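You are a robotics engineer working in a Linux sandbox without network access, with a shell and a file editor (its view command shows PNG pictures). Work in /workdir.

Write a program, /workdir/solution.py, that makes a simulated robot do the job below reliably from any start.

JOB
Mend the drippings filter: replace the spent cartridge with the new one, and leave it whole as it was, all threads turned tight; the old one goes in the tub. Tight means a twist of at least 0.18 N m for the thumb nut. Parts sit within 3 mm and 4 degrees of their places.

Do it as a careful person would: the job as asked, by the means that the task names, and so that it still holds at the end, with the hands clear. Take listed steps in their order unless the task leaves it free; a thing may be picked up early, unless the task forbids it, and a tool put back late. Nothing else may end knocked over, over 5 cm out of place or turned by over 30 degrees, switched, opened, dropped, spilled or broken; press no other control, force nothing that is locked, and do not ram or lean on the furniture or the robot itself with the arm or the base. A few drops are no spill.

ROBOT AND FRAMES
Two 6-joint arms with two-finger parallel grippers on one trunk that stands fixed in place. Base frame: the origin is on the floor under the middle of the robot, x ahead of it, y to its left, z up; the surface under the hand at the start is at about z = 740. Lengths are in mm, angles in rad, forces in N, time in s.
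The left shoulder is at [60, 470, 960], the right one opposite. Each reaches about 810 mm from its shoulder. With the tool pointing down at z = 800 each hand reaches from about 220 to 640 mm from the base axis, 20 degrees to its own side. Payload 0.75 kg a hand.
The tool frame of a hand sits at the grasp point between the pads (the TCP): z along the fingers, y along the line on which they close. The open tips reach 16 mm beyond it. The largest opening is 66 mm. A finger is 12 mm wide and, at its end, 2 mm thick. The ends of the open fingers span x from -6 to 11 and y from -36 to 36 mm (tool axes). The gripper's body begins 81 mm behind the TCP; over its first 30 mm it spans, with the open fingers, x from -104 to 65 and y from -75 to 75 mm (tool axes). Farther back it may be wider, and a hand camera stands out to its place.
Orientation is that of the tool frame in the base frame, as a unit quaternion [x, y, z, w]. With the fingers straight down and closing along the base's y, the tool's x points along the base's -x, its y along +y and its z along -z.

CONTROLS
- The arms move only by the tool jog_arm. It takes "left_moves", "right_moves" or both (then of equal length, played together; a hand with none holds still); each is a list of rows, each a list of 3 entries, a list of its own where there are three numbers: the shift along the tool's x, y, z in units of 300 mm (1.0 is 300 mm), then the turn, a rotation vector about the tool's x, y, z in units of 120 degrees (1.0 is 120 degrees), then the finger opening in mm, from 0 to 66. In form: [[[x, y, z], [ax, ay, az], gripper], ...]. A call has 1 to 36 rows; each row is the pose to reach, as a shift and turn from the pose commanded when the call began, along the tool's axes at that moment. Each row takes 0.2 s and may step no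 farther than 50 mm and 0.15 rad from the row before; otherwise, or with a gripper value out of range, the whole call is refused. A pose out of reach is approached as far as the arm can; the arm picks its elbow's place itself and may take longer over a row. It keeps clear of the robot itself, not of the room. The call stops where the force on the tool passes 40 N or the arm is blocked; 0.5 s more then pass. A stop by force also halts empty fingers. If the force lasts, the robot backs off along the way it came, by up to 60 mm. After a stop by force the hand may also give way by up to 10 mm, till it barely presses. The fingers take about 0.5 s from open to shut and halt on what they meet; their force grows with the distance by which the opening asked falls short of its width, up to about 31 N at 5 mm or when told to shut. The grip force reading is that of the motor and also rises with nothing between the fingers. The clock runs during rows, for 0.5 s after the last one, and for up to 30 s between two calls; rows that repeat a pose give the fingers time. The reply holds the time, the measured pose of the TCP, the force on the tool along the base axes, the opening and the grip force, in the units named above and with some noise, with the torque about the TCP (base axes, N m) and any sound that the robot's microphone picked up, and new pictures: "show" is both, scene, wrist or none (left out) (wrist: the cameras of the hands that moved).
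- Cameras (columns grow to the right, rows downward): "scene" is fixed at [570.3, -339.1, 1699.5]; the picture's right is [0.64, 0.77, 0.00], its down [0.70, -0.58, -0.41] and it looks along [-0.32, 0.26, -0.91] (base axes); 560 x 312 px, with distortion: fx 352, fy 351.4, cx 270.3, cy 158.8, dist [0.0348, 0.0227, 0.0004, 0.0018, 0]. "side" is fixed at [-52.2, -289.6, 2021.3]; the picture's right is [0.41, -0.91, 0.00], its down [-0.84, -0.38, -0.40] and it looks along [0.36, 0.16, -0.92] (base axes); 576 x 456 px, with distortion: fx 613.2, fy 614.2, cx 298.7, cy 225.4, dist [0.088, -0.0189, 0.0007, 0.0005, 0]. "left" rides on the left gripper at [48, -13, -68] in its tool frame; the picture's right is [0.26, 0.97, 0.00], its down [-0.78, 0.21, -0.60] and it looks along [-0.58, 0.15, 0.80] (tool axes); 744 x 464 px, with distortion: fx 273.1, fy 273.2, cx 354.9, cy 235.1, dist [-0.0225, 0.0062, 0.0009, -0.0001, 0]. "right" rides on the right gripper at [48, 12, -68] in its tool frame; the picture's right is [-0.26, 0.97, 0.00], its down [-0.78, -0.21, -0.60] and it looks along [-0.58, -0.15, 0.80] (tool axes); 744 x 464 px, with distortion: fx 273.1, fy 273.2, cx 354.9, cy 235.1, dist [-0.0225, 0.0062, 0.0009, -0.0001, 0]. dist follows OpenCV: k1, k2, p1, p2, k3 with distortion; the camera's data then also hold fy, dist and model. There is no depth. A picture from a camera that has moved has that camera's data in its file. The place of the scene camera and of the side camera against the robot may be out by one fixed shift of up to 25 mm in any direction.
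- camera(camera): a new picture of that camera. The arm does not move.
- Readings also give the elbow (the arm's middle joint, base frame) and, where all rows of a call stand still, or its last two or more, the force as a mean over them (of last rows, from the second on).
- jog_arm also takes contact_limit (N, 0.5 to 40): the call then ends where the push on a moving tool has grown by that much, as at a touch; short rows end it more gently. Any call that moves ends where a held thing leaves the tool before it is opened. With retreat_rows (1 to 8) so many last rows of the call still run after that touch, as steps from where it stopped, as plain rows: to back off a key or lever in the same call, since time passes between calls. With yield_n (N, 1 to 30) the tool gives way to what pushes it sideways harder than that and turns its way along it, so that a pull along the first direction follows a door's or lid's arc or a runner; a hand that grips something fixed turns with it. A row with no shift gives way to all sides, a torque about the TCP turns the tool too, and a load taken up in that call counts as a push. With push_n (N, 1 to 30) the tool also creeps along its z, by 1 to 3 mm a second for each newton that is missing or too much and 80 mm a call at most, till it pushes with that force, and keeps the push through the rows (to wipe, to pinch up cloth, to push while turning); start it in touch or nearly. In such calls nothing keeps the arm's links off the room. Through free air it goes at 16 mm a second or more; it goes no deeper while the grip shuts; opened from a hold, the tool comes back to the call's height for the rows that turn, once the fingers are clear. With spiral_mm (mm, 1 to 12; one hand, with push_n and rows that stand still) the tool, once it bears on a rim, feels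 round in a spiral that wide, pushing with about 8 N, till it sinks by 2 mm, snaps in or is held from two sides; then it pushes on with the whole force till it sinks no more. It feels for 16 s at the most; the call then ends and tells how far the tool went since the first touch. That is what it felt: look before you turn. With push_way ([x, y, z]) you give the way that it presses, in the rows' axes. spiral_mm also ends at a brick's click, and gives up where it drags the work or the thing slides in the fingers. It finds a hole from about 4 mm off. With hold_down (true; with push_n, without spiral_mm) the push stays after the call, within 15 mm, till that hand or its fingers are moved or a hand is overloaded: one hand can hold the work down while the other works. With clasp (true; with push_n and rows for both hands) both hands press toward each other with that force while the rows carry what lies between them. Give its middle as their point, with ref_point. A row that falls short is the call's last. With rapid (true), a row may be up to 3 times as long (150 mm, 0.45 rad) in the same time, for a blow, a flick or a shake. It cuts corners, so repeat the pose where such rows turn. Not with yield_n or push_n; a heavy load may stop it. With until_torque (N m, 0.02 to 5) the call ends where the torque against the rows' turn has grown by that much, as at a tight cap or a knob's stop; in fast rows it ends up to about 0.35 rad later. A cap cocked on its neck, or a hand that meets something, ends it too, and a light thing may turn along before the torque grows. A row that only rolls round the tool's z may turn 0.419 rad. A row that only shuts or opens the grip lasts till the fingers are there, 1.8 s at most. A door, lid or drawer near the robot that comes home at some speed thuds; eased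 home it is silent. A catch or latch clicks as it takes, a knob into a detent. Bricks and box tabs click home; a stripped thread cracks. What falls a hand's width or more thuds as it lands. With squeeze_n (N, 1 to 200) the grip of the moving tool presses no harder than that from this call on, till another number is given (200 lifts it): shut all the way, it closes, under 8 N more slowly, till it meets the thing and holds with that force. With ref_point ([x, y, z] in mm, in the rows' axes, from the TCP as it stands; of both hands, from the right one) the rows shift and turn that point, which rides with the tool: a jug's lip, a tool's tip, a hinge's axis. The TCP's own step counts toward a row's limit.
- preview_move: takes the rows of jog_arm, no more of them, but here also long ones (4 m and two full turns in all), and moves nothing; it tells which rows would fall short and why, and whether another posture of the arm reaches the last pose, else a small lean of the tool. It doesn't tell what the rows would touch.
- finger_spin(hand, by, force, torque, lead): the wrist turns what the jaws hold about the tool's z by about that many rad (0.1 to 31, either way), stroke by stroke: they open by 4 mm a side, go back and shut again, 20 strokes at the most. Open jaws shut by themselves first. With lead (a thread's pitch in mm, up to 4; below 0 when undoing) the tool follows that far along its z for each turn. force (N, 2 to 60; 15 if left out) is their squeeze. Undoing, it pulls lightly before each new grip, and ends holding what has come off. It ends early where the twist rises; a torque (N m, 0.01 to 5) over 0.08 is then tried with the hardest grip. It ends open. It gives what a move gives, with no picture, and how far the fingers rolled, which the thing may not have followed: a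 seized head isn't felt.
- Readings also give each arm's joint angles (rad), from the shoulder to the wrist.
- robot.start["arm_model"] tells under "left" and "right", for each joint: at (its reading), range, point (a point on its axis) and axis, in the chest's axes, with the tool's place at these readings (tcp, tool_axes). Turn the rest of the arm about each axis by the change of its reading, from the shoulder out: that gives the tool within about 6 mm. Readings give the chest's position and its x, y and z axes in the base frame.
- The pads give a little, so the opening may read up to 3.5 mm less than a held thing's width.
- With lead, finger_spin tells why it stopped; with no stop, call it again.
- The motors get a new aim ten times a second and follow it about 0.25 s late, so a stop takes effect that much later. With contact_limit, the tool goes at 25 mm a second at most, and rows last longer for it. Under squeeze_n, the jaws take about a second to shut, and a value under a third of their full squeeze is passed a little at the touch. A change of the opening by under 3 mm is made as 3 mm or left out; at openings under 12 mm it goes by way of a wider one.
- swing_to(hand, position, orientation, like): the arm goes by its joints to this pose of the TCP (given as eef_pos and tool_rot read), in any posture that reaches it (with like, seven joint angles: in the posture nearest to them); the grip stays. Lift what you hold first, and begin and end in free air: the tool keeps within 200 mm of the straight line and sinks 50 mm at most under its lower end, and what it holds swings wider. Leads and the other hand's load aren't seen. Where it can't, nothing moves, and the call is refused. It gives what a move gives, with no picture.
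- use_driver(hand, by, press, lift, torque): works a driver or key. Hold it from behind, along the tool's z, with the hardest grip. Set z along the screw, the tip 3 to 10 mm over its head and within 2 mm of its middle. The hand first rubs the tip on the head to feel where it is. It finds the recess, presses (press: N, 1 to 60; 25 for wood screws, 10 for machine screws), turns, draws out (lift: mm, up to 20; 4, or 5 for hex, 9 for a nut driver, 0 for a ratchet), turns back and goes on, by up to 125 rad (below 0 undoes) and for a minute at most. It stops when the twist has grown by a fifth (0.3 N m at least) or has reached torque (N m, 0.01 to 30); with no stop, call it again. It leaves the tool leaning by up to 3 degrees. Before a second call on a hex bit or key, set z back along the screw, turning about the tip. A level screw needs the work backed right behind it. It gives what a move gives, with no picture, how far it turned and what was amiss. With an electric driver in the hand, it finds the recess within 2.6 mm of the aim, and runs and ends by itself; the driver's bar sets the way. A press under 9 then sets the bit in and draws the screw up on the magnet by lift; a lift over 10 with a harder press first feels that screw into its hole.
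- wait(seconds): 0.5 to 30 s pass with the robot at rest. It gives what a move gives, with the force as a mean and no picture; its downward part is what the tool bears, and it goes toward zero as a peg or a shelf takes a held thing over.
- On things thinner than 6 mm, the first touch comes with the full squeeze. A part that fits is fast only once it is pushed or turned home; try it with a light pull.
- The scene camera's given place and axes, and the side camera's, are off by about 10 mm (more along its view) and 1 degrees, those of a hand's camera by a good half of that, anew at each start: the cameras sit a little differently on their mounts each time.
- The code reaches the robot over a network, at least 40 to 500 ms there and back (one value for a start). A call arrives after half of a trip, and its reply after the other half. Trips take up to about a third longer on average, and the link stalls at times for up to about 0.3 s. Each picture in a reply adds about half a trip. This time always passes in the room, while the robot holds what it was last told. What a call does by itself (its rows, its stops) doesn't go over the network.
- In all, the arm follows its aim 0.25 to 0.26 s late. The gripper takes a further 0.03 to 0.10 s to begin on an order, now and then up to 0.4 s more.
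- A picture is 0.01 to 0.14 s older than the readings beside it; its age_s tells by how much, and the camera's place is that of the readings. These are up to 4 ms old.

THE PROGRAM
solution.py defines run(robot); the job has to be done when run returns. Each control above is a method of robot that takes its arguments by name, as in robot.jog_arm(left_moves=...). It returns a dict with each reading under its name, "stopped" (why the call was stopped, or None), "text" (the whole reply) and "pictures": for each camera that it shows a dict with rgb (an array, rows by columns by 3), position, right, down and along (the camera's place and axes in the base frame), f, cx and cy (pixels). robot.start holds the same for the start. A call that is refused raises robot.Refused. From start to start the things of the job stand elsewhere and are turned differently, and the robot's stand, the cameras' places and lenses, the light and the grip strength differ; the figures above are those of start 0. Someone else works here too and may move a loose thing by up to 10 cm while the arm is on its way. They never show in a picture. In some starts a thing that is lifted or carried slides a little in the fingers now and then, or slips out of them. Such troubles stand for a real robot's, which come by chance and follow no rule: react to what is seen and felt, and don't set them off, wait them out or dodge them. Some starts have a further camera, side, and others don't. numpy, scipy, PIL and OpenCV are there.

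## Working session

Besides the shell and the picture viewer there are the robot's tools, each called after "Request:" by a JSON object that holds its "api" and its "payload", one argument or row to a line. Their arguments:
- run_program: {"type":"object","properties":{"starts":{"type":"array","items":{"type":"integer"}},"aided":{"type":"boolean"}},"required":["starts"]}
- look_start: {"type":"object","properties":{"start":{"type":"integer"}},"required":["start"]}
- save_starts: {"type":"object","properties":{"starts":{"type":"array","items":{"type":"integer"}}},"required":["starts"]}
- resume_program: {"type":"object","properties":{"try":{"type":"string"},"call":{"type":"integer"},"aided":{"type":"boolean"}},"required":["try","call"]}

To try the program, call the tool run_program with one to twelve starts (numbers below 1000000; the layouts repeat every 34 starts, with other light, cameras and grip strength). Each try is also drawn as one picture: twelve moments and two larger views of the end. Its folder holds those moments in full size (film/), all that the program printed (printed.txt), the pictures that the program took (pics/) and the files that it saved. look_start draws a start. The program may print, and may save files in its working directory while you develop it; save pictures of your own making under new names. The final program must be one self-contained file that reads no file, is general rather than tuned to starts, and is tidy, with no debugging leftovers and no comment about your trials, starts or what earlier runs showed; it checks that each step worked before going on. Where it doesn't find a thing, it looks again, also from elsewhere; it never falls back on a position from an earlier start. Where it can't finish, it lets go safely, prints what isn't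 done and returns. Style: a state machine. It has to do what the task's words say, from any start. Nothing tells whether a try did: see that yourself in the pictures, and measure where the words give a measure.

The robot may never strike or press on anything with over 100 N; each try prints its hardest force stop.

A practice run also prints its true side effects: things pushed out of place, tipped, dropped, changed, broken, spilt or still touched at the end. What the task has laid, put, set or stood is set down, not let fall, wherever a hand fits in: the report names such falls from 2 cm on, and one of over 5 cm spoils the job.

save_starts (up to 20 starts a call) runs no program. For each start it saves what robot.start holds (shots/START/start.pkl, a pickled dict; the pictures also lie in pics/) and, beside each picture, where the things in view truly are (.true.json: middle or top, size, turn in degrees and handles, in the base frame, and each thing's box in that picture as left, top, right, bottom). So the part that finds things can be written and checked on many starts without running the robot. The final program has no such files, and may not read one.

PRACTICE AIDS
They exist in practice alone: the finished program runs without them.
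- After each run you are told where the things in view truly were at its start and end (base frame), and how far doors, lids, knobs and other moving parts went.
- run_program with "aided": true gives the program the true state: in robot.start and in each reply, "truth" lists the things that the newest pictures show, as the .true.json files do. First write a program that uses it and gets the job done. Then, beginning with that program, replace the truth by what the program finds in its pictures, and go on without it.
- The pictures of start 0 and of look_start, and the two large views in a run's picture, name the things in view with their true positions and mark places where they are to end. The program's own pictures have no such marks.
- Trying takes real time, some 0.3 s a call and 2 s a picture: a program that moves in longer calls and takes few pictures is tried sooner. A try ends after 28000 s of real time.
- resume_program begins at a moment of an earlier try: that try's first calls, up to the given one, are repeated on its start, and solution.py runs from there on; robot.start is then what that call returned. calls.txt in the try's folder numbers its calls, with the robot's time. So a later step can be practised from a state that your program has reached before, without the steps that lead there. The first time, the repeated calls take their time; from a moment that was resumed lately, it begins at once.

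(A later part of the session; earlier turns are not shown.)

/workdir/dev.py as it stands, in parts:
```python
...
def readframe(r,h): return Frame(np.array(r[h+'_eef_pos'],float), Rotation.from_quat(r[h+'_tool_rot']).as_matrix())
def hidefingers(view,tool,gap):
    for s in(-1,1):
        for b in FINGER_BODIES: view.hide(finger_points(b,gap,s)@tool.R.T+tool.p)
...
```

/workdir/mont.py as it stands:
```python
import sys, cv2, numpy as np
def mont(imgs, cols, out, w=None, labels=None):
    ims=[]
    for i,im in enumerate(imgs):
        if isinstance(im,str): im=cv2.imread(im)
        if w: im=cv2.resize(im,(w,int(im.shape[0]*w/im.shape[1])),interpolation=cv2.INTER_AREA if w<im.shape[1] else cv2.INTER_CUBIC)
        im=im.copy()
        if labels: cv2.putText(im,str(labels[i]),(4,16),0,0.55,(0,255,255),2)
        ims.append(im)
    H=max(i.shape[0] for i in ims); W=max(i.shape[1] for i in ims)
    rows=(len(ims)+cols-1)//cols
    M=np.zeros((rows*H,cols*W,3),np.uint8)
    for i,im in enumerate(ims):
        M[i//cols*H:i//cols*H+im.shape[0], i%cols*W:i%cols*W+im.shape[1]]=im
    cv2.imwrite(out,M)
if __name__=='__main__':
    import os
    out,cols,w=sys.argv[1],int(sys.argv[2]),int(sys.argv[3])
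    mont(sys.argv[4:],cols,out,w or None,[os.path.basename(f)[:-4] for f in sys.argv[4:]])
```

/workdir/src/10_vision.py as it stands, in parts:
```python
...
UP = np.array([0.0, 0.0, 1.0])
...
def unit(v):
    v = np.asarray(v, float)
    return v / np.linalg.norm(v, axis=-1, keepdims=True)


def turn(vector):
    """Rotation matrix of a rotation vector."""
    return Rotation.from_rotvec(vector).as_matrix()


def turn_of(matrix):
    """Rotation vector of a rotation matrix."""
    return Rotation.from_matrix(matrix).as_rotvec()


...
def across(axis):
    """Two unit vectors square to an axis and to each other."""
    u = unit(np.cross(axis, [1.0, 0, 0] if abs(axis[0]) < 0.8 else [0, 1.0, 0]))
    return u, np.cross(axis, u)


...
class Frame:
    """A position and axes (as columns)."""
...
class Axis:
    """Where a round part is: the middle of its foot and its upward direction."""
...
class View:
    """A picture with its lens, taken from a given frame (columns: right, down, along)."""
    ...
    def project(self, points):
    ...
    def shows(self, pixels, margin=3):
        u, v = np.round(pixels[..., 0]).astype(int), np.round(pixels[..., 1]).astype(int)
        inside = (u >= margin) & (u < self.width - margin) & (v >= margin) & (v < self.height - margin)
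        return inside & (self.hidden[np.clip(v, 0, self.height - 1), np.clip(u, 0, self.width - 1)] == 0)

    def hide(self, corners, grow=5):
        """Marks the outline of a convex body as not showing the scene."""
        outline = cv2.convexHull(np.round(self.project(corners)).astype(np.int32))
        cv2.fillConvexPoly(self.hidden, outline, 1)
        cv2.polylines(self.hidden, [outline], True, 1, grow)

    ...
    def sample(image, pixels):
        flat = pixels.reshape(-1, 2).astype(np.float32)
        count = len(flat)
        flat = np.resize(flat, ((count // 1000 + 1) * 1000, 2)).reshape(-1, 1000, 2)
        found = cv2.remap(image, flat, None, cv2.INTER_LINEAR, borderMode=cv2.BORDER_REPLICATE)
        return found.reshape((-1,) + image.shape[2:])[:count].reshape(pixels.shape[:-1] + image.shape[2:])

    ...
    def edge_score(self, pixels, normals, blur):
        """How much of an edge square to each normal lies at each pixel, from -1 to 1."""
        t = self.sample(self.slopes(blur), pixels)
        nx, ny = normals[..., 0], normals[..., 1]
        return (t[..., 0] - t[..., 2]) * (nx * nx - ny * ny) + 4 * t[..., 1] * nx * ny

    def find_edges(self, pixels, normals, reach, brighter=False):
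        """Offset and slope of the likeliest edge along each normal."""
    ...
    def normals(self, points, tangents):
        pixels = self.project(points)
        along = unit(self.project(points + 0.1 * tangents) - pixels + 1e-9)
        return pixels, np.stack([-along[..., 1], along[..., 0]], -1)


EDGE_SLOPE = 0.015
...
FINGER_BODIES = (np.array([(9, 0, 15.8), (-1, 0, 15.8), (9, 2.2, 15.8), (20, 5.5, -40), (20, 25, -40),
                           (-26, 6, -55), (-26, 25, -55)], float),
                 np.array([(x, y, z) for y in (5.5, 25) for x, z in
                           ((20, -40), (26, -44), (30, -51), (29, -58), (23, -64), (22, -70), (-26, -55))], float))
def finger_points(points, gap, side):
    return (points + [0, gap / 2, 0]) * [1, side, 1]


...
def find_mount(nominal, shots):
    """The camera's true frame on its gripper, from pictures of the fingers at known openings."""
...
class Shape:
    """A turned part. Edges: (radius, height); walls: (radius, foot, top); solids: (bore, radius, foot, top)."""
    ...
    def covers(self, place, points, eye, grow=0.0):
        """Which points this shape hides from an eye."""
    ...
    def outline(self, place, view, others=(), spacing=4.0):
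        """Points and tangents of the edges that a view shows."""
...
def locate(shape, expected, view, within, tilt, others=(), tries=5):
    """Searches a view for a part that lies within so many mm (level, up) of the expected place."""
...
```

```bash
cd /workdir; cat > src/20_arm0.py <<'E'
import pickle
DOWN = np.diag([-1.0, 1.0, -1.0])

def pointing(yaw, lean=0.0):
    """Fingers down, the camera on the side opposite to yaw, the tips leant toward yaw."""
    return turn(UP * math.radians(yaw)) @ turn([0, -math.radians(lean), 0]) @ DOWN

class Chain:
    """The arm's six joints."""
    def __init__(self, model, chest):
        keep = [j for j, axis in enumerate(model["axis"]) if any(axis)]
        self.keep = keep
        self.at = np.array(model["at"])[keep]
        self.range = np.array(model["range"])[keep]
        self.points = np.array(model["point"])[keep] @ chest.R.T + chest.p
        self.axes = unit(np.array(model["axis"])[keep]) @ chest.R.T
        self.tool = chest @ Frame(np.array(model["tcp"]), turn(turn_of(np.array(model["tool_axes"]).T)))

    def forward(self, q):
        frame, points, axes = Frame(np.zeros(3), np.eye(3)), [], []
        for point, axis, R in zip(self.points, self.axes, turn(self.axes * (q - self.at)[:, None])):
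            points.append(frame.p + frame.R @ point)
            axes.append(frame.R @ axis)
            frame = frame @ Frame(point - R @ point, R)
        tool = frame @ self.tool
        axes, points = np.array(axes), np.array(points)
        return tool, np.vstack([np.cross(axes, tool.p - points).T, axes.T])

    def inverse(self, goal, q):
        q = np.array(q, float)
        for _ in range(40):
            tool, J = self.forward(q)
            miss = np.r_[goal.p - tool.p, 200 * turn_of(goal.R @ tool.R.T)]
            if np.abs(miss).max() < 0.01: break
            J[3:] *= 200
            step = np.linalg.solve(J.T @ J + 4 * np.eye(6), J.T @ miss)
            q += step * min(1, 0.3 / np.abs(step).max())
        return q

class Rig:
    def __init__(s, robot):
        s.robot = robot; s.r = dict(robot.start); s.n = 0; s.log = []; s.txt = []
        s.cmd = {h: s.read(h) for h in ('left', 'right')}
        s.grip = {h: min(66., s.r[h + '_finger_gap']) for h in ('left', 'right')}
        s.X = {}
    def say(s, *a): s.txt.append(' '.join(str(np.round(x, 2)) if isinstance(x, (np.ndarray, float)) else str(x) for x in a))
    def read(s, h):
        return Frame(np.array(s.r[h + '_eef_pos'], float), Rotation.from_quat(s.r[h + '_tool_rot']).as_matrix())
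    def note(s, r, tag=''):
        s.r.update(r); s.n += 1
        s.log.append((tag, dict(s.r), {h: (c.p, c.R) for h, c in s.cmd.items()}))
        return r
    def rows(s, h, frames, grip=None, tag='', **kw):
        if grip is not None: s.grip[h] = grip
        inv = s.cmd[h].inverse()
        rows = [[((inv @ f).p / 300).tolist(), (turn_of((inv @ f).R) / math.radians(120)).tolist(), float(s.grip[h])] for f in frames]
        r = s.robot.jog_arm(**{h + '_moves': rows}, **kw)
        s.cmd[h] = frames[-1]
        s.note(r, tag); s.report(h, r, tag)
        if r['stopped']: s.cmd[h] = s.read(h)
        return r
    def report(s, h, r, tag=''):
        m, c = s.read(h), s.cmd[h]
        s.say(s.n, h[0], tag, 't', r['time_s'], 'at', m.p, 'lag', np.round(m.p - c.p, 1), np.round(np.degrees(turn_of(m.R @ c.R.T)), 1), 'F', r[h + '_wrist_force'], 'T', r[h + '_ft_torque'], 'gap', r[h + '_finger_gap'], r[h + '_grasp_force'], r['stopped'] or '', [l for l in r['text'].split('\n') if not l.startswith(('left', 'right', 'chest', 'time'))] or '')
    def move(s, h, p=None, R=None, grip=None, step=40., astep=0.13, hold=0, **kw):
        c = s.cmd[h]
        p = c.p if p is None else np.array(p, float); R = c.R if R is None else R
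        rv = turn_of(c.R.T @ R); d = p - c.p
        n = max(1, int(np.ceil(max(np.linalg.norm(d) / step, np.linalg.norm(rv) / astep))))
        if n + hold > 36:
            s.move(h, c.p + d / 2, c.R @ turn(rv / 2), None, step, astep, 0, **kw)
            return s.move(h, p, R, grip, step, astep, hold, **kw)
        return s.rows(h, [Frame(c.p + d * k / n, c.R @ turn(rv * k / n)) for k in list(range(1, n + 1)) + [n] * hold], grip, **kw)
    def settle(s, h, goal, tol=1.0, tries=8, gain=0.8):
        for _ in range(tries):
            m, c = s.read(h), s.cmd[h]
            e, w = goal.p - m.p, turn_of(goal.R @ m.R.T)
            if np.linalg.norm(e) < tol and np.linalg.norm(w) < 0.01 * tol: break
            s.move(h, c.p + gain * e, turn(gain * w) @ c.R, tag='settle')
    def snap(s, cam):
        return s.note(s.robot.camera(camera=cam), 'pic ' + cam)['pictures'][cam]
    def nominal(s, h):
        k = 1 if h == 'right' else -1
        R = np.array([[-k*0.2565, 0.9665, 0], [-0.7755, -k*0.2058, -0.597], [-0.577, -k*0.1531, 0.8022]])
        return Frame(np.array([47.7, k*12.5, -67.8]), turn(turn_of(R.T)))
    def calibrate(s, h):
        shots = []
        for o in (44, 66):
            s.move(h, grip=o, hold=2); shots.append((s.snap(h), s.r[h + '_finger_gap']))
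        s.X[h], q = find_mount(s.nominal(h), shots[::-1]); s.say('mount', h, s.X[h].p, q)
    def view(s, h, E=np.eye(3)):
        pic = s.snap(h); m = s.read(h); T = Frame(m.p, E @ m.R)
        v = View(pic, T @ s.X[h])
        for k in (-1, 1):
            for b in FINGER_BODIES: v.hide(finger_points(b, s.r[h + '_finger_gap'], k) @ T.R.T + T.p)
        return v
    def dump(s):
        pickle.dump((s.log, {h: (x.p, x.R) for h, x in s.X.items()}), open('log.pkl', 'wb')); open('log.txt', 'w').write('\n'.join(s.txt) + '\n')

def run(robot):
    g = Rig(robot)
    try: explore(g, robot)
    finally: g.dump()
E
cat > ex.py <<'E'
def explore(g, robot):
    T = {t['name']: t for t in robot.start['truth']}
    c = np.array(T['drippings crock']['centre']); c[2] = 0
    rng = np.random.default_rng(1)
    for h, sg in (('left', 1), ('right', -1)):
        g.move(h, [280, sg * 300, 1090], DOWN); g.calibrate(h)
    for h, sg in (('left', 1), ('right', -1)):
        sh = np.array([60, sg * 470, 960.]); d = c - sh; az = math.degrees(math.atan2(d[1], d[0]))
        n = 0
        while n < 22:
            yaw = az + rng.uniform(-60, 60) * (n % 2); lean = rng.choice([0, 0, 10, 25, 40]); R = pointing(yaw, lean)
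            cam = Frame(np.zeros(3), R) @ g.X[h]
            look = unit(-cam.p + np.array([0, 0, -25]) + R[:, 2] * 25)
            p = c + [0, 0, 940] - look * rng.uniform(135, 230) - cam.p + rng.uniform(-10, 10, 3)
            if p[2] < 1000 or np.linalg.norm(p - 199.7 * R[:, 2] - sh) > 598: continue
            n += 1
            g.move(h, p, R); g.snap(h)
            if n % 6 == 0:
                for off in ([0, 0, 40], [40, 0, 5], [-40, 0, 5], [0, 40, 5], [0, -40, 5]):
                    if np.linalg.norm(p + off - 199.7 * R[:, 2] - sh) > 600: continue
                    g.move(h, p + off, R); g.move(h, p, R); g.snap(h)
        g.move(h, [280, sg * 300, 1090], DOWN)
E
cat src/10_vision.py src/20_arm0.py ex.py > solution.py
```

```text
(no output)
```

Request:
{"api": "run_program", "payload": {
  "starts": [0,16],
  "aided": true
}}

```text
start 0: the program ran to its end; ended at 177 s after 178 calls; force stops 0; side effects: none; picture: runs/006_start0/film.png
truly, at the start (base frame, mm): drippings crock middle [397.0, 43.0, 816.0], turned -112.0 degrees; new cartridge middle [396.0, -121.0, 757.0], turned -10.0 degrees; hopper sleeve middle [397.0, 43.0, 875.0], turned -112.0 degrees; strainer basket middle [397.0, 43.0, 918.0], turned -112.0 degrees; filter lid middle [397.0, 43.0, 945.0], turned -112.0 degrees; scrap top [355.0, -305.0, 744.0], turned -113.0 degrees; tub middle [355.0, -305.0, 760.0], turned -113.0 degrees
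truly, at the end (base frame, mm): drippings crock middle [397.0, 43.0, 816.0], turned -112.0 degrees; new cartridge middle [396.0, -121.0, 757.0], turned -10.0 degrees; hopper sleeve middle [397.0, 43.0, 875.0], turned -112.0 degrees; strainer basket middle [397.0, 43.0, 918.0], turned -112.0 degrees; filter lid middle [397.0, 43.0, 945.0], turned -112.0 degrees; scrap top [355.0, -305.0, 744.0], turned -113.0 degrees; tub middle [355.0, -305.0, 760.0], turned -113.0 degrees; kit label middle [347.0, 650.0, 815.0], turned -90.0 degrees

start 16: the program ran to its end; ended at 162 s after 181 calls; force stops 0; side effects: none; picture: runs/006_start16/film.png
truly, at the start (base frame, mm): drippings crock middle [314.0, 123.0, 816.0], turned -58.0 degrees; new cartridge middle [316.0, -87.0, 757.0], turned 113.0 degrees; hopper sleeve middle [314.0, 123.0, 875.0], turned -58.0 degrees; strainer basket middle [314.0, 123.0, 918.0], turned -58.0 degrees; filter lid middle [314.0, 123.0, 945.0], turned -58.0 degrees; scrap top [446.0, -333.0, 744.0], turned -86.0 degrees; tub middle [446.0, -333.0, 760.0], turned -86.0 degrees
truly, at the end (base frame, mm): drippings crock middle [314.0, 123.0, 816.0], turned -58.0 degrees; new cartridge middle [316.0, -87.0, 757.0], turned 113.0 degrees; hopper sleeve middle [314.0, 123.0, 875.0], turned -58.0 degrees; strainer basket middle [314.0, 123.0, 918.0], turned -58.0 degrees; filter lid middle [314.0, 123.0, 945.0], turned -58.0 degrees; scrap top [446.0, -333.0, 744.0], turned -86.0 degrees; tub middle [446.0, -333.0, 760.0], turned -86.0 degrees
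```

```bash
cd /workdir; cat >> dev.py <<'E'
def load(run):
    log,X=pickle.load(open(f'/workdir/runs/{run}/log.pkl','rb'))
    return log,{h:Frame(*x) for h,x in X.items()}
def handviews(run):
    log,X=load(run); out=[]
    for i,(tag,r,cmd) in enumerate(log):
        if tag in('pic left','pic right'):
            h=tag[4:]
            if h not in X: continue
            T=readframe(r,h); v=View(r['pictures'][h],T@X[h]); hidefingers(v,T,r[h+'_finger_gap'])
            v.h=h; v.r=r; v.T=T; v.X=X[h]; v.i=i+1; v.cmd=Frame(*cmd[h]); out.append(v)
    return out
def rzmap(pairs,solid,rs,zs,blur=0):
    """edge score over (r,z) for (view,place) pairs"""
    acc=np.zeros((len(zs),len(rs))); cnt=acc.copy()
    ang=np.linspace(0,2*np.pi,48,endpoint=False); 
    for view,pl in pairs:
        u,v=across(pl.a); rad=np.cos(ang)[:,None]*u+np.sin(ang)[:,None]*v; tan=np.cos(ang)[:,None]*v-np.sin(ang)[:,None]*u
        P=pl.p+zs[:,None,None,None]*pl.a+rs[None,:,None,None]*rad
        pix,n=view.normals(P,np.broadcast_to(tan,P.shape))
        ok=view.shows(pix)&~solid.covers(pl,P.reshape(-1,3),view.frame.p,-0.3).reshape(P.shape[:-1])
        g=np.sqrt(((view.sample(view.tone,pix+0.5*n)-view.sample(view.tone,pix-0.5*n))**2).mean(-1))
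        acc+=(np.sqrt(g)*ok).sum(-1); cnt+=ok.sum(-1)
    return acc/np.maximum(cnt,0.05*cnt.max())
def showmap(M,rs,zs,px=8):
    k=px*(rs[1]-rs[0]); im=cv2.applyColorMap((255*np.clip((M-np.percentile(M,5))/(M.max()-np.percentile(M,5)),0,1)).astype(np.uint8)[::-1],cv2.COLORMAP_INFERNO)
    im=cv2.resize(im,None,fx=k,fy=k,interpolation=cv2.INTER_CUBIC)
    for r in range(0,80,10):
        x=int((r-rs[0])*px+k/2); cv2.line(im,(x,0),(x,8),(0,255,0)); cv2.putText(im,str(r),(x,20),0,0.4,(0,255,0))
    for z in range(-200,200,10):
        y=int((zs[-1]-z)*px+k/2); cv2.line(im,(0,y),(8,y),(0,255,0)); cv2.putText(im,str(z),(10,y+4),0,0.4,(0,255,0))
    return im
def shape_ba(shape,pairs,free,iters=6,reach=2,others=None):
    """free: list of (edge index, 0 for r or 1 for z); walls keep their numbers"""
    places=[p for _,p in pairs]
    for it in range(iters):
        n=len(free); H=np.eye(n)*0.01; b=np.zeros(n); keep=[]; shares=np.zeros((len(shape.edges),2))
        for k,(view,_) in enumerate(pairs):
            pl=places[k]; P,Tn=shape.outline(pl,view,others[k] if others else ()); pix,nr=view.normals(P,Tn); s=view.shows(pix); P,pix,nr,Tn=P[s],pix[s],nr[s],Tn[s]
            z=(P-pl.p)@pl.a; rad=P-pl.p-z[:,None]*pl.a; r=np.linalg.norm(rad,axis=1); rad/=r[:,None]
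            ids=[(abs(r-e[0])<1e-3)&(abs(z-e[1])<1e-3)&(abs(Tn@pl.a)<0.5) for e in shape.edges]
            off,sl=view.find_edges(pix,nr,reach); w=sl**2/(sl**2+EDGE_SLOPE**2)*(view.edge_score(pix+nr*off[:,None],nr,0.8)>0.08)/(1+(off/0.7)**2)**2
            for j,m in enumerate(ids): shares[j]+=(w[m].sum(),m.sum())
            u,v=across(pl.a); mv=list(np.eye(3))+[np.cross(u,P-pl.p),np.cross(v,P-pl.p)]+[ids[e][:,None]*(pl.a if c else rad) for e,c in free]
            J=np.array([((view.project(P+1e-3*m)-pix)*nr).sum(1)*1e3 for m in mv]).T
            N=J.T@(J*w[:,None]); g=J.T@(w*off); N[:5,:5]+=np.diag([.01,.01,.01,100,100])
            Ai=np.linalg.inv(N[:5,:5]); H+=N[5:,5:]-N[5:,:5]@Ai@N[:5,5:]; b+=g[5:]-N[5:,:5]@Ai@g[:5]; keep.append((Ai,N[:5,5:],g[:5],u,v))
        d=np.clip(np.linalg.solve(H,b),-1,1); E=[list(e) for e in shape.edges]
        for (e,c),x in zip(free,d): E[e][c]+=x
        shape=Shape(tuple(tuple(e) for e in E),shape.walls,shape.solids)
        for k,(Ai,B,g,u,v) in enumerate(keep):
            s=Ai@(g-B@d); places[k]=Axis(places[k].p+s[:3],turn(s[3]*u+s[4]*v)@places[k].a)
    print('edges',[(round(float(r),2),round(float(z),2),'%.2f/%d'%(a/max(b,1),b)) for (r,z),(a,b) in zip(shape.edges,shares)])
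    return shape,places
E
cat > tmp/t5.py <<'E'
import sys; sys.path.insert(0,'/workdir')
from dev import *
LID=Shape(((58,1.5),(58,0),(14,31),(14,22)),((14,22,31),),((0,14,22,31),(0,58,0,1.5),(0,35,0,6)))
pairs=[]
for run,c in (('006_start0',(397,43)),('006_start16',(314,123))):
    for v in handviews(run)[4:]:
        f=locate(LID,Axis(np.array([*c,933.]),UP),v,(30,20),5)
        if f.share<0.6: print(v.i,f.share,f.count)
        else: pairs.append((v,f.place))
LID,pl=shape_ba(LID,pairs,[(1,0),(1,1),(2,0),(2,1),(3,0),(3,1)])
pairs=[(v,p) for (v,_),p in zip(pairs,pl)]
rs=np.arange(5,70,0.5); zs=np.arange(-200,40,0.5)
M=rzmap(pairs[::3],Shape((),(),LID.solids+((0,53.5,-113,0),(0,61,-193,-115))),rs,zs)
cv2.imwrite('tmp/a.png',showmap(M,rs,zs,6))
E
python3 tmp/t5.py
```

```text
118 0.596722829404712 280
124 0.5746501299216124 282
edges [(58.0, 1.5, '0.82/16915'), (58.0, 1.5, '0.82/16915'), (13.72, 31.55, '0.53/4305'), (14.75, 23.51, '0.24/2705')]
```

View /workdir/tmp/a.png

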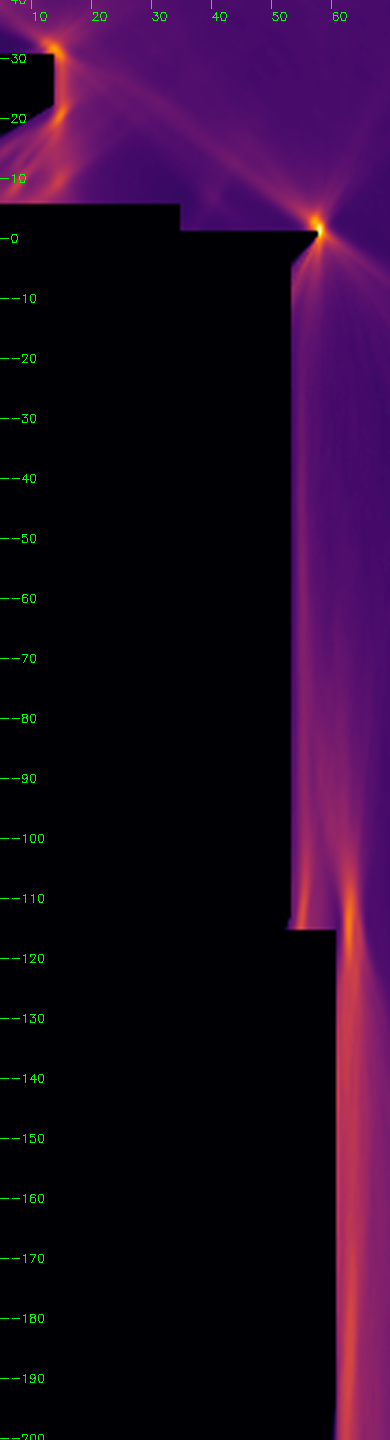

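```bash
cd /workdir; cat > tmp/t6.py <<'E'
import sys; sys.path.insert(0,'/workdir')
from dev import *
exec(open('src/20_arm0.py').read())
LID=Shape(((58,1.5),(13.7,31.5),(14.5,20.5),(63,-113.5),(54.5,-113)),((14.3,21,31),),((0,14,21,31),(0,57.8,0,1.5),(0,35,0,6),(0,54.3,-113,0),(0,62,-193,-114)))
D={}
for run,c in (('006_start0',(397,43)),('006_start16',(314,123))):
    pairs=[]
    for v in handviews(run)[4:]:
        f=locate(LID,Axis(np.array([*c,933.]),UP),v,(30,20),5)
        if f.share<0.4: print(v.i,f.share,f.count)
        else: pairs.append((v,f.place))
    S,pl=shape_ba(LID,pairs,[(1,0),(1,1),(2,0),(2,1),(3,0),(4,0),(4,1)],4)
    D[run]=[(v.h,v.i,v.r[v.h+'_joint angles'],v.T.p,v.T.R,v.cmd.p,v.cmd.R,v.r[v.h+'_wrist_force'],v.r[v.h+'_ft_torque'],(v.T.inverse()@p).p,(v.T.inverse()@p).a) for (v,_),p in zip(pairs,pl)]
    if run=='006_start0':
      for (v,_),p in zip(pairs,pl):
        if v.h=='left': print(v.h,v.i,np.array(v.r[v.h+'_joint angles'])[[0,1,3,4,5,6]],p.p-[*c,933],np.degrees(p.a[:2]),(v.T.p-v.cmd.p).round(1))
pickle.dump(D,open('tmp/D.pkl','wb'))
E
python3 tmp/t6.py
```

```text
edges [(58.0, 1.5, '0.82/8548'), (13.69, 31.58, '0.55/2135'), (14.74, 20.45, '0.60/1344'), (63.03, -113.5, '0.65/2270'), (55.03, -112.78, '0.59/1394')]
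left 12 [ 0.89  0.25  1.46  0.    1.   -0.01] [-2.57 -4.54  3.22] [-1.32  1.32] [-1.6  8.1  2.1]
left 14 [ 1.22  0.24  1.53 -0.67  1.06  1.25] [ -7.3  -10.41   3.11] [-1.27  1.82] [-1.9  3.4 -2.1]
left 16 [ 0.95 -0.09  1.93 -0.06  0.62  0.09] [-2.85 -6.07  7.82] [-1.64  1.84] [-0.3 -1.8 -7.4]
left 18 [ 0.91  0.64  0.74  0.    1.75 -0.2 ] [-1.43 -6.24  1.22] [-1.47  1.27] [-1.1  0.3  3.1]
left 20 [ 0.95 -0.12  1.89 -0.05  0.69  0.07] [-2.65 -6.95  7.99] [-1.42  1.99] [ 2.7 -1.7 -6.8]
left 22 [ 0.64  0.36  1.19  0.41  1.42 -1.2 ] [ 2.02 -3.97  1.35] [-1.58  1.32] [-3.2  2.4  1.8]
left 25 [ 0.64  0.38  1.16  0.41  1.44 -1.2 ] [ 1.26 -4.22  2.68] [-1.45  1.32] [0.7 1.  0. ]
left 28 [ 0.63  0.41  1.15  0.41  1.44 -1.21] [ 1.73 -4.22  1.75] [-1.43  1.35] [  5.8   1.1 -13. ]
left 31 [ 0.64  0.36  1.18  0.41  1.43 -1.2 ] [ 1.15 -3.75  0.74] [-1.36  1.26] [-2.1  1.1  3. ]
left 34 [ 0.64  0.37  1.18  0.41  1.43 -1.2 ] [ 1.17 -3.13  0.96] [-1.34  1.35] [-1.9  2.7  3.1]
left 37 [ 0.64  0.41  1.16  0.41  1.44 -1.2 ] [ 1.62 -4.55  1.39] [-1.42  1.39] [  1.8  -2.  -13.6]
left 39 [0.91 0.45 0.96 0.01 1.55 0.  ] [-1.33 -6.78  2.31] [-1.35  1.45] [0.5 1.1 3.3]
left 41 [ 0.99  0.42  1.02 -0.07  1.57  0.46] [-1.32 -7.98  3.19] [-1.6   1.43] [  4.   -5.4 -11.9]
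left 43 [ 0.91 -0.05  1.9  -0.01  0.62  0.02] [-2.65 -5.73  6.31] [-1.5   1.72] [-0.1 -3.3 -6.7]
left 45 [ 0.7   0.21  1.35  0.33  1.27 -0.84] [ 1.69 -4.05  2.46] [-1.59  1.29] [-2.8  2.4  3.1]
left 47 [ 0.92  0.22  1.45 -0.    1.05  0.02] [-2.31 -6.58  4.35] [-1.77  1.59] [ 1.3  0.7 -9.6]
left 49 [ 1.33  0.3   1.33 -0.69  1.34  1.41] [ -6.03 -11.86   3.44] [-1.26  1.63] [-0.9  2.1  1.8]
left 52 [ 1.33  0.31  1.31 -0.69  1.36  1.41] [ -6.34 -11.17   4.65] [-1.27  1.56] [-2.  -0.2  6.4]
left 55 [ 1.33  0.35  1.31 -0.69  1.35  1.41] [ -6.38 -10.91   2.81] [-1.41  1.65] [  0.7  -3.7 -10.9]
left 58 [ 1.33  0.31  1.32 -0.69  1.36  1.41] [ -6.54 -10.51   2.77] [-1.3   1.31] [-2.1  2.3  1.3]
left 61 [ 1.33  0.31  1.33 -0.69  1.35  1.41] [ -6.73 -10.22   2.4 ] [-1.16  1.44] [-0.   2.4  1.3]
left 64 [ 1.33  0.35  1.31 -0.69  1.36  1.41] [ -6.06 -11.61   3.86] [-1.43  1.65] [ -0.9  -3.1 -11. ]
left 66 [ 0.95 -0.13  1.96 -0.05  0.63  0.07] [-2.73 -5.92  7.93] [-1.75  1.66] [ 1.  -2.8 -5.2]
left 68 [ 0.84  0.1   1.55  0.15  1.06 -0.37] [ 0.14 -4.83  5.48] [-1.87  1.76] [-2.2  0.8  2.9]
left 70 [0.92 0.63 0.69 0.01 1.81 0.01] [-1.17 -6.42  1.26] [-1.61  1.35] [1.2 0.8 2.4]
left 72 [ 0.95  0.53  0.91 -0.08  1.59  0.51] [-1.92 -7.    2.3 ] [-1.4   1.33] [  3.4  -2.1 -14.2]
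left 74 [ 0.92  0.13  1.56 -0.01  1.04  0.03] [-1.52 -6.68  5.69] [-1.68  1.52] [ 0.3 -1.7 -8.1]
left 76 [ 0.88  0.69  0.64  0.    1.8  -0.52] [-1.53 -6.1   0.51] [-1.55  1.39] [0.7 0.7 3.1]
left 79 [ 0.89  0.72  0.6  -0.    1.82 -0.53] [-1.84 -5.86  0.53] [-1.37  1.15] [ 2.  -3.3  1.1]
left 82 [ 0.88  0.7   0.63 -0.    1.81 -0.53] [-1.96 -5.47  0.71] [-1.5   1.22] [1.5 0.8 2.8]
left 84 [ 0.92  0.23  1.5  -0.    1.01  0.01] [-2.14 -5.92  4.59] [-1.67  1.52] [  3.   -0.7 -10.7]
left 86 [ 0.76  0.28  1.37  0.32  1.18 -0.84] [ 0.03 -4.38  2.05] [-1.5   1.56] [-2.6  2.7  3.3]
left 88 [ 0.91 -0.09  1.87  0.    0.68  0.  ] [-2.67 -6.6   7.34] [-1.3   2.05] [ 2.6 -2.  -7.5]
left 90 [ 1.06  0.19  1.46 -0.25  1.11  0.62] [-3.64 -8.27  5.26] [-1.52  1.7 ] [-0.3  1.6  4.2]
edges [(58.0, 1.5, '0.80/8651'), (13.67, 31.53, '0.50/2244'), (14.7, 20.36, '0.58/1407'), (62.96, -113.5, '0.60/1787'), (54.99, -112.61, '0.55/1155')]
```

```bash
cd /workdir; cat > tmp/t7.py <<'E'
import sys; sys.path.insert(0,'/workdir')
from dev import *
exec(open('src/20_arm0.py').read())
D=pickle.load(open('tmp/D.pkl','rb'))
for run,c in (('006_start0',(397,43)),('006_start16',(314,123))):
  st=pickle.load(open(f"shots/{run.split('start')[1]}/start.pkl",'rb'))
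  for h in('left','right'):
    ch=Chain(st['arm_model'][h],Frame(np.array([0,0,960.]),np.eye(3)))
    d=[x for x in D[run] if x[0]==h]
    Q=[];JJ=[];L=[];TAU=[];G=[]
    for _,i,q,p,R,cp,cR,F,Tq,op,oa in d:
        q=np.array(q)[ch.keep]; q=ch.inverse(Frame(p,R),q); qc=ch.inverse(Frame(cp,cR),q); J=ch.forward(q)[1]
        Q.append(q);JJ.append(J);L.append(qc-q);TAU.append(J.T@np.r_[F,1000*np.array(Tq)]/1000)
        w=p-120*R[:,2]; G.append((J[:3]+np.cross(J[3:].T,w-p).T).T@[0,0,-1]/300)
    L=np.array(L);TAU=np.array(TAU);G=np.array(G)
    def fit(name,n,dq):
        def res(x):
            o=[]
            for k,(_,i,q,p,R,cp,cR,F,Tq,op,oa) in enumerate(d):
                e=JJ[k]@np.radians(dq(x[7:],k)); T=Frame(p+e[:3],turn(e[3:])@R)
                ob=T@Axis(op*(1+x[6]/100)+x[3:6],oa)
                o.append(np.r_[ob.p-[*c,933]-x[:3],np.degrees(ob.a[:2])*3])
            return np.r_[np.ravel(o),x[:3]/0.5,x[3:6]/1,x[6]/1,x[7:]/3]
        s=least_squares(res,np.zeros(7+n),loss='soft_l1'); r=s.fun[:5*len(d)].reshape(-1,5)/[1,1,1,3,3]
        print('  ',name,r.std(0),'obj',s.x[:3],'tool',s.x[3:7],'par',s.x[7:])
    print(run,h,len(d))
    fit('offs',6,lambda x,k:x)
    fit('offs+sag',10,lambda x,k:x[:6]+np.r_[0,x[6:10],0]*G[k])
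    fit('offs+sag+lag',16,lambda x,k:x[:6]+np.r_[0,x[6:10],0]*G[k]+x[10:16]*np.degrees(L[k]))
    print('   lag deg range',np.degrees(np.percentile(L,5,axis=0)),np.degrees(np.percentile(L,95,axis=0)))
    print('   tau/lag',[np.polyfit(np.degrees(L[:,j]),TAU[:,j],1).round(2).tolist()+[np.corrcoef(L[:,j],TAU[:,j])[0,1].round(2).item()] for j in range(6)])
E
python3 tmp/t7.py
```

```text
006_start0 left 34
   offs [0.47 0.51 0.64 0.32 0.28] obj [-0.6   5.55 -0.42] tool [-0.75 -0.09 -0.69  0.13] par [-1.07  0.22 -0.07  0.41  1.9  -0.23]
   offs+sag [0.67 0.61 0.59 0.18 0.18] obj [-0.61  3.68 -0.62] tool [-1.48 -0.18  0.51  0.7 ] par [-0.96  0.09 -2.15  0.4   2.28 -0.3   0.22  1.32  2.74  2.57]
   offs+sag+lag [0.63 0.57 0.59 0.16 0.17] obj [-0.61  3.6  -0.74] tool [-1.35 -0.2   0.34  0.87] par [-0.96 -0.01 -2.97  0.41  2.33 -0.33  0.32  2.05  2.68  2.15  0.08  0.01  0.08  0.18  0.19  0.  ]
   lag deg range [-0.34 -2.02 -1.26 -0.45 -0.79 -0.65] [0.43 1.1  1.12 0.44 0.57 0.59]
   tau/lag [[-1.44, -0.03, -0.32], [0.54, 0.76, 0.49], [-1.89, 0.54, -0.43], [0.22, -0.01, 0.3], [1.91, 0.68, 0.31], [0.02, 0.0, 0.27]]
006_start0 right 36
   offs [0.52 0.59 0.64 0.28 0.19] obj [-0.43 -3.52 -0.62] tool [-2.57  1.58 -1.34 -0.89] par [-0.87  0.65 -0.65  0.07  2.77 -0.77]
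   offs+sag [0.61 0.63 0.65 0.24 0.18] obj [-0.3  -0.64 -0.81] tool [-3.82  1.74 -0.5  -0.63] par [-0.78  1.08 -2.58  0.11  2.71 -1.11 -0.12  1.33  1.8   2.6 ]
   offs+sag+lag [0.58 0.53 0.62 0.23 0.17] obj [-0.29 -0.59 -0.83] tool [-3.7   1.7  -0.49 -0.6 ] par [-0.77  1.07 -2.67  0.1   2.75 -1.12 -0.08  1.38  1.81  2.57  0.1   0.04  0.13  0.15  0.15  0.14]
   lag deg range [-0.3  -2.07 -1.65 -0.28 -0.75 -0.63] [0.23 1.25 0.86 0.6  0.65 0.34]
   tau/lag [[-0.95, -0.08, -0.13], [0.42, 0.92, 0.43], [-3.89, -0.24, -0.8], [0.08, 0.07, 0.08], [4.05, 0.61, 0.64], [0.03, 0.0, 0.31]]
006_start16 left 37
   offs [0.34 0.34 0.48 0.21 0.31] obj [ 0.3  -0.44 -0.29] tool [-0.41  0.04 -0.27 -0.52] par [ 0.13 -0.14  0.21  0.8  -0.99  0.64]
   offs+sag [0.43 0.35 0.38 0.13 0.24] obj [ 0.11 -0.15 -0.17] tool [-0.8   0.05  0.82 -0.27] par [ 0.11 -0.42  1.46  0.84 -0.79  0.69  0.09 -1.32  2.94  2.62]
   offs+sag+lag [0.36 0.29 0.35 0.12 0.24] obj [ 0.13 -0.18 -0.14] tool [-0.62 -0.01  0.8  -0.21] par [ 0.08 -0.44  1.5   0.86 -0.76  0.69  0.14 -1.42  3.1   2.9   0.2   0.02  0.05  0.17  0.08 -0.04]
   lag deg range [-0.4  -1.46 -1.05 -0.5  -0.83 -0.42] [0.54 1.07 0.88 0.19 0.64 0.68]
   tau/lag [[-0.27, 0.04, -0.12], [0.2, 0.34, 0.19], [-4.92, -0.03, -0.87], [0.4, 0.08, 0.31], [1.49, 0.2, 0.35], [0.03, -0.01, 0.26]]
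006_start16 right 34
   offs [0.36 0.47 0.44 0.55 0.2 ] obj [-0.21 -0.71 -0.61] tool [-2.15  1.12 -1.9  -0.66] par [ 1.02  0.47 -0.59 -2.1  -0.87 -1.28]
   offs+sag [0.52 0.6  0.6  0.15 0.13] obj [-0.12 -0.32 -0.39] tool [-4.01  1.29  0.22 -0.17] par [ 1.01 -0.49 -2.97 -2.12 -0.83 -1.4   0.3   2.37  4.74  1.63]
   offs+sag+lag [0.47 0.49 0.61 0.14 0.14] obj [-0.12 -0.31 -0.37] tool [-3.86  1.24  0.13 -0.07] par [ 1.01 -0.3  -2.52 -2.15 -0.83 -1.42  0.23  1.93  4.53  2.14  0.09  0.04  0.14  0.2   0.2   0.18]
   lag deg range [-0.35 -2.01 -1.79 -0.38 -0.71 -0.98] [0.24 1.17 0.79 0.99 0.75 0.72]
   tau/lag [[-0.79, -0.38, -0.11], [0.74, 1.23, 0.57], [-4.36, -0.67, -0.82], [0.06, 0.04, 0.08], [5.05, 0.84, 0.7], [0.02, 0.0, 0.29]]
```

```bash
cd /workdir; cat > ex.py <<'E'
def explore(g, robot):
    h = 'left'
    ch = Chain(robot.start['arm_model'][h], Frame(np.array([0, 0, 960.]), np.eye(3)))
    def q(): return ch.inverse(g.read(h), np.array(g.r[h + '_joint angles'])[ch.keep])
    g.move(h, [300, 300, 1050], pointing(-30))
    g.move(h, [520, 330, 900], pointing(-17), hold=5)
    q0 = ch.inverse(g.cmd[h], q())
    out = []
    def to(dq, hold=0, tag=''):
        g.rows(h, [ch.forward(q0 + np.radians(dq))[0]] * (1 + hold))
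        out.append('%s t %.1f cmd %s got %s F %s' % (tag, g.r['time_s'], np.round(dq * np.ones(6), 2)[1], np.round(np.degrees(q() - q0), 2), g.r[h + '_wrist_force']))
    for d in (0, 0.4, .8, 1.2, 1.4, 1.6, 1.8, 2.0, 2.0, 2.0, 1.0, 1.0, 0, -0.4, -0.8, -1.0, -1.2, -1.4, -1.6): to(d)
    for k in range(3):
        g.note(robot.wait(seconds=4)); out.append('wait %s' % np.round(np.degrees(q() - q0), 2))
    for k in range(3): to(-1.6, 15, 'hold')
    for amp, per in ((2.0, 1), (2.0, 2), (1.6, 3)):
        for start in (3, -3):
            to(start / 2); to(start)
            n = 30 // per
            seq = [start / 3] + [amp * (1 - k / n) * (-1) ** k for k in range(n) for _ in range(per)] + [0]
            g.rows(h, [ch.forward(q0 + np.radians(d) * np.array([.4, 1, -1, .5, .6, .5]))[0] for d in seq])
            out.append('dither %s %s from %s: %s' % (amp, per, start, np.round(np.degrees(q() - q0), 2)))
    g.txt = out
E
cat src/10_vision.py src/20_arm0.py ex.py > solution.py
```

```text
(no output)
```

Request:
{"api": "run_program", "payload": {
  "starts": [0],
  "aided": true
}}

```text
start 0: the program crashed; ended at 49 s after 28 calls; force stops 0; side effects: none; picture: runs/007_start0/film.png
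truly, at the start (base frame, mm): drippings crock middle [397.0, 43.0, 816.0], turned -112.0 degrees; new cartridge middle [396.0, -121.0, 757.0], turned -10.0 degrees; hopper sleeve middle [397.0, 43.0, 875.0], turned -112.0 degrees; strainer basket middle [397.0, 43.0, 918.0], turned -112.0 degrees; filter lid middle [397.0, 43.0, 945.0], turned -112.0 degrees; scrap top [355.0, -305.0, 744.0], turned -113.0 degrees; tub middle [355.0, -305.0, 760.0], turned -113.0 degrees
truly, at the end (base frame, mm): drippings crock middle [397.0, 43.0, 816.0], turned -112.0 degrees; new cartridge middle [396.0, -121.0, 757.0], turned -10.0 degrees; hopper sleeve middle [397.0, 43.0, 875.0], turned -112.0 degrees; strainer basket middle [397.0, 43.0, 918.0], turned -112.0 degrees; filter lid middle [397.0, 43.0, 945.0], turned -112.0 degrees; scrap top [355.0, -305.0, 744.0], turned -113.0 degrees; drippings filter leaflet middle [659.0, 24.0, 873.0], turned -75.0 degrees; label feeder middle [373.0, 650.0, 777.0], turned -90.0 degrees; kit label middle [347.0, 650.0, 815.0], turned -90.0 degrees; tub middle [355.0, -305.0, 760.0], turned -113.0 degrees
Traceback (most recent call last):
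  File "solution.py", line 474, in run
    try: explore(g, robot)
         ~~~~~~~^^^^^^^^^^
  File "solution.py", line 493, in explore
    to(start / 2); to(start)
    ~~^^^^^^^^^^^
  File "solution.py", line 485, in to
    g.rows(h, [ch.forward(q0 + np.radians(dq))[0]] * (1 + hold))
    ~~~~~~^^^^^^^^^^^^^^^^^^^^^^^^^^^^^^^^^^^^^^^^^^^^^^^^^^^^^^
  File "solution.py", line 429, in rows
    r = s.robot.jog_arm(**{h + '_moves': rows}, **kw)
Refused: row 1 steps farther than a row can; nothing moved
```

```bash
cd /workdir; cat $(ls -d runs/*|tail -1)/log.txt
```

```text
1 l  t 1.9 at [ 302.6  298.1 1047.1] lag [ 2.6 -1.9 -2.9] [0.1 0.8 0.1] F [8.8, -6.7, 5.2] T [0.2, 0.23, -0.01] gap 65.9 0.0  
2 l  t 5.0 at [518.5 327.6 901.6] lag [-1.5 -2.4  1.6] [-0.8  0.2 -0.1] F [-12.4, 3.8, -1.1] T [0.08, 0.18, -0.01] gap 65.9 0.1  
3 l  t 5.9 at [518.7 327.6 901.7] lag [-1.3 -2.4  1.7] [-0.8  0.2 -0.1] F [-12.2, 3.8, 0.4] T [0.01, 0.2, 0.02] gap 65.9 0.1  
4 l  t 6.8 at [517.7 324.7 900.2] lag [ 2.8 -2.   5.5] [-1.  -0.8  0.1] F [1.8, 0.3, 3.9] T [0.03, -0.23, -0.06] gap 65.9 0.1  
5 l  t 7.7 at [511.6 322.9 894.4] lag [ 1.9 -0.6  4.9] [-0.9 -0.8 -0. ] F [-2.1, 0.0, 2.3] T [0.02, -0.32, -0.04] gap 65.9 0.0  
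6 l  t 8.7 at [507.5 318.9 889.1] lag [ 3.1 -1.4  4.7] [-0.8 -0.9 -0.2] F [0.3, -0.2, 3.2] T [-0.06, -0.34, -0.02] gap 65.9 0.1  
7 l  t 9.6 at [504.7 318.3 887.2] lag [ 2.9 -0.4  5.3] [-0.7 -0.7 -0.2] F [-1.4, 0.7, 2.2] T [-0.05, -0.35, -0.01] gap 65.9 0.1  
8 l  t 10.5 at [501.6 316.7 884.4] lag [ 2.5 -0.5  4.9] [-0.8 -0.6  0.2] F [1.0, 0.9, 2.8] T [0.07, -0.05, -0.01] gap 65.9 0.1  
9 l  t 11.5 at [498.7 314.5 881.2] lag [ 2.3 -1.2  4.2] [-0.9 -0.5 -0. ] F [-4.6, 2.2, 2.3] T [-0.06, -0.35, -0.03] gap 65.9 0.1  
10 l  t 12.5 at [496.4 312.8 879.6] lag [ 2.7 -1.4  5. ] [-1.1 -0.7  0.2] F [-1.5, 1.8, 1.2] T [-0.02, -0.26, 0.01] gap 65.9 0.1  
11 l  t 13.4 at [496.  312.3 879.3] lag [ 2.3 -1.9  4.7] [-1.  -0.6  0. ] F [-1.2, 0.9, 2.6] T [-0.15, -0.26, 0.01] gap 65.9 0.1  
12 l  t 14.3 at [495.6 312.3 879.2] lag [ 1.9 -1.9  4.6] [-1.  -0.5  0. ] F [-1.4, 1.2, 2.6] T [-0.15, -0.21, 0.03] gap 65.9 0.2  
13 l  t 15.3 at [502.7 319.3 881.8] lag [-4.4 -2.6 -5.2] [-0.3  1.4 -0.1] F [-8.4, 1.7, -1.1] T [0.06, 0.34, 0.04] gap 65.9 0.1  
14 l  t 16.2 at [503.  319.4 882. ] lag [-4.1 -2.5 -5. ] [-0.3  1.3 -0.1] F [-7.5, 1.7, -1.9] T [0.04, 0.34, 0.07] gap 65.9 0.0  
15 l  t 17.1 at [515.3 328.8 885.8] lag [ -4.7  -1.2 -14.2] [-0.2  2.2  0.1] F [1.4, 0.3, -2.7] T [0.02, 0.34, 0.04] gap 65.9 0.0  
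16 l  t 18.1 at [519.3 332.  886.6] lag [ -5.7  -1.4 -18.8] [-0.2  2.7  0.2] F [1.7, -0.8, -6.1] T [0.02, 0.32, 0.02] gap 65.9 0.1  
17 l  t 19.2 at [524.6 335.1 890.9] lag [ -5.4  -1.8 -20. ] [-0.3  2.8 -0. ] F [2.5, -1.5, -4.4] T [0.05, 0.36, 0.02] gap 65.9 0.1  
18 l  t 20.1 at [527.7 337.  895. ] lag [ -4.7  -1.6 -18.7] [-0.1  2.6  0.1] F [5.5, -2.2, -5.1] T [0.07, 0.34, 0.05] gap 65.9 0.2  
19 l  t 21.1 at [529.6 338.1 896.9] lag [ -5.2  -2.3 -19.6] [-0.1  3.  -0. ] F [0.4, -0.2, -6.7] T [-0.01, 0.01, 0.06] gap 65.9 0.1  
20 l  t 22.0 at [532.3 339.9 900.2] lag [ -4.9  -2.3 -19.1] [-0.2  2.8  0. ] F [1.8, -1.1, -5.5] T [-0.03, 0.05, 0.07] gap 65.9 0.0  
21 l  t 23.0 at [533.8 341.5 902.4] lag [ -5.7  -2.5 -19.8] [-0.  3. -0.] F [2.6, -0.8, -5.8] T [-0.01, 0.26, 0.03] gap 65.9 0.2  
25 l  t 41.1 at [537.1 341.9 909. ] lag [ -2.4  -2.1 -13.2] [-0.2  1.9 -0. ] F [5.6, -2.3, -2.0] T [-0.01, 0.06, 0.0] gap 65.9 0.1  
26 l  t 45.0 at [537.1 342.  909.8] lag [ -2.4  -2.  -12.4] [-0.2  1.8  0.1] F [5.0, -1.2, -2.2] T [0.0, 0.08, 0.0] gap 65.9 0.0  
27 l  t 48.9 at [537.3 342.  910.6] lag [ -2.2  -2.  -11.6] [-0.2  1.7  0.1] F [5.4, -0.7, -1.5] T [-0.03, 0.08, 0.03] gap 65.9 0.0  
```

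```bash
cd /workdir; cat > tmp/t8.py <<'E'
import sys; sys.path.insert(0,'/workdir')
from dev import *
exec(open('src/20_arm0.py').read())
log,X=load(sys.argv[1]); h='left'
st=pickle.load(open(f"shots/{sys.argv[1].split('start')[1]}/start.pkl",'rb')); ch=Chain(st['arm_model'][h],Frame(np.array([0,0,960.]),np.eye(3)))
q0=None
for tag,r,cmd in log[1:]:
    q=ch.inverse(readframe(r,h),np.array(r[h+'_joint angles'])[ch.keep]); qc=ch.inverse(Frame(*cmd[h]),q)
    if q0 is None: q0=qc
    print('%.1f %5.2f'%(r['time_s'],np.degrees(qc-q0)[1]),np.degrees(q-q0),'lag',np.degrees(qc-q))
E
python3 tmp/t8.py 007_start0
sed -i 's|to(start / 2); to(start)|to(0); to(start / 2); to(start); to(start/2+0.01)|; s|^    for d in (0, 0.4.*|    pass|; s|^    for k in range(3)|    for k in range(0)|; s|seq = \[start / 3\] + |seq = [0] + |; s|((2.0, 1), (2.0, 2), (1.6, 3))|((1.7, 1), (1.7, 2), (1.7, 3))|; s|np.array(\[.4, 1, -1, .5, .6, .5\])|np.array([.4, 1, -1.0, .5, .6, .5])|' ex.py; cat src/10_vision.py src/20_arm0.py ex.py > solution.py
```

```text
5.0  0.00 [-0.01 -0.24  0.09  0.85  0.15 -0.41] lag [ 0.01  0.24 -0.09 -0.85 -0.15  0.41]
5.9 -0.00 [-0.02 -0.21  0.02  0.85  0.19 -0.42] lag [ 0.02  0.21 -0.02 -0.85 -0.19  0.42]
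6.8  0.40 [ 0.24 -0.01 -0.02  1.13  0.21  0.09] lag [ 0.16  0.41  0.42 -0.73  0.19  0.31]
7.7  0.80 [0.53 0.18 0.85 1.46 0.38 0.27] lag [ 0.27  0.62 -0.05 -0.66  0.42  0.53]
8.7  1.20 [1.06 0.79 0.93 1.67 0.82 0.72] lag [ 0.14  0.41  0.27 -0.47  0.38  0.48]
9.6  1.40 [1.17 0.98 1.01 1.81 1.33 0.8 ] lag [ 0.23  0.42  0.39 -0.41  0.07  0.6 ]
10.5  1.60 [1.32 1.14 1.34 2.19 1.47 1.27] lag [ 0.28  0.46  0.26 -0.59  0.13  0.33]
11.5  1.80 [1.58 1.51 1.42 2.47 1.79 1.32] lag [ 0.22  0.29  0.38 -0.67  0.01  0.48]
12.5  2.00 [1.73 1.52 1.76 2.79 1.73 1.59] lag [ 0.27  0.48  0.24 -0.79  0.27  0.41]
13.4  2.00 [1.8  1.57 1.73 2.81 1.81 1.53] lag [ 0.2   0.43  0.27 -0.81  0.19  0.47]
14.3  2.00 [1.8  1.59 1.73 2.84 1.91 1.52] lag [ 0.2   0.41  0.27 -0.84  0.09  0.48]
15.3  1.00 [1.16 1.58 1.13 1.73 1.56 0.79] lag [-0.16 -0.58 -0.13 -0.73 -0.56  0.21]
16.2  1.00 [1.15 1.54 1.15 1.71 1.46 0.78] lag [-0.15 -0.54 -0.15 -0.71 -0.46  0.22]
17.1 -0.00 [-0.07  1.54  0.28  0.93  0.25 -0.28] lag [ 0.07 -1.54 -0.28 -0.93 -0.25  0.28]
18.1 -0.40 [-0.43  1.53  0.12  0.56 -0.34 -0.52] lag [ 0.03 -1.93 -0.52 -0.96 -0.06  0.12]
19.2 -0.80 [-0.84  1.29 -0.35  0.27 -0.74 -1.18] lag [ 0.04 -2.09 -0.44 -1.07 -0.06  0.38]
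20.1 -1.00 [-0.98  0.99 -0.67 -0.2  -0.87 -1.16] lag [-0.02 -1.99 -0.33 -0.8  -0.13  0.16]
21.1 -1.20 [-1.15  1.01 -1.08 -0.23 -0.71 -1.46] lag [-0.05 -2.21 -0.12 -0.97 -0.49  0.26]
22.0 -1.40 [-1.36  0.68 -1.18 -0.45 -1.07 -1.59] lag [-0.04 -2.08 -0.22 -0.95 -0.33  0.19]
23.0 -1.60 [-1.48  0.53 -1.36 -0.73 -1.05 -1.74] lag [-0.12 -2.13 -0.24 -0.87 -0.55  0.14]
27.7 -1.60 [-1.46  0.34 -1.48 -0.9  -1.18 -1.66] lag [-0.14 -1.94 -0.12 -0.7  -0.42  0.06]
32.4 -1.60 [-1.54  0.13 -1.48 -0.82 -1.33 -1.77] lag [-0.06 -1.73 -0.12 -0.78 -0.27  0.17]
37.1 -1.60 [-1.59  0.06 -1.65 -0.85 -1.31 -1.82] lag [-0.01 -1.66  0.05 -0.75 -0.29  0.22]
41.1 -1.60 [-1.57 -0.02 -1.7  -0.86 -1.29 -1.79] lag [-0.03 -1.58  0.1  -0.74 -0.31  0.19]
45.0 -1.60 [-1.57 -0.15 -1.64 -0.88 -1.34 -1.68] lag [-0.03 -1.45  0.04 -0.72 -0.26  0.08]
48.9 -1.60 [-1.58 -0.24 -1.66 -0.89 -1.35 -1.68] lag [-0.02 -1.36  0.06 -0.71 -0.25  0.08]
```

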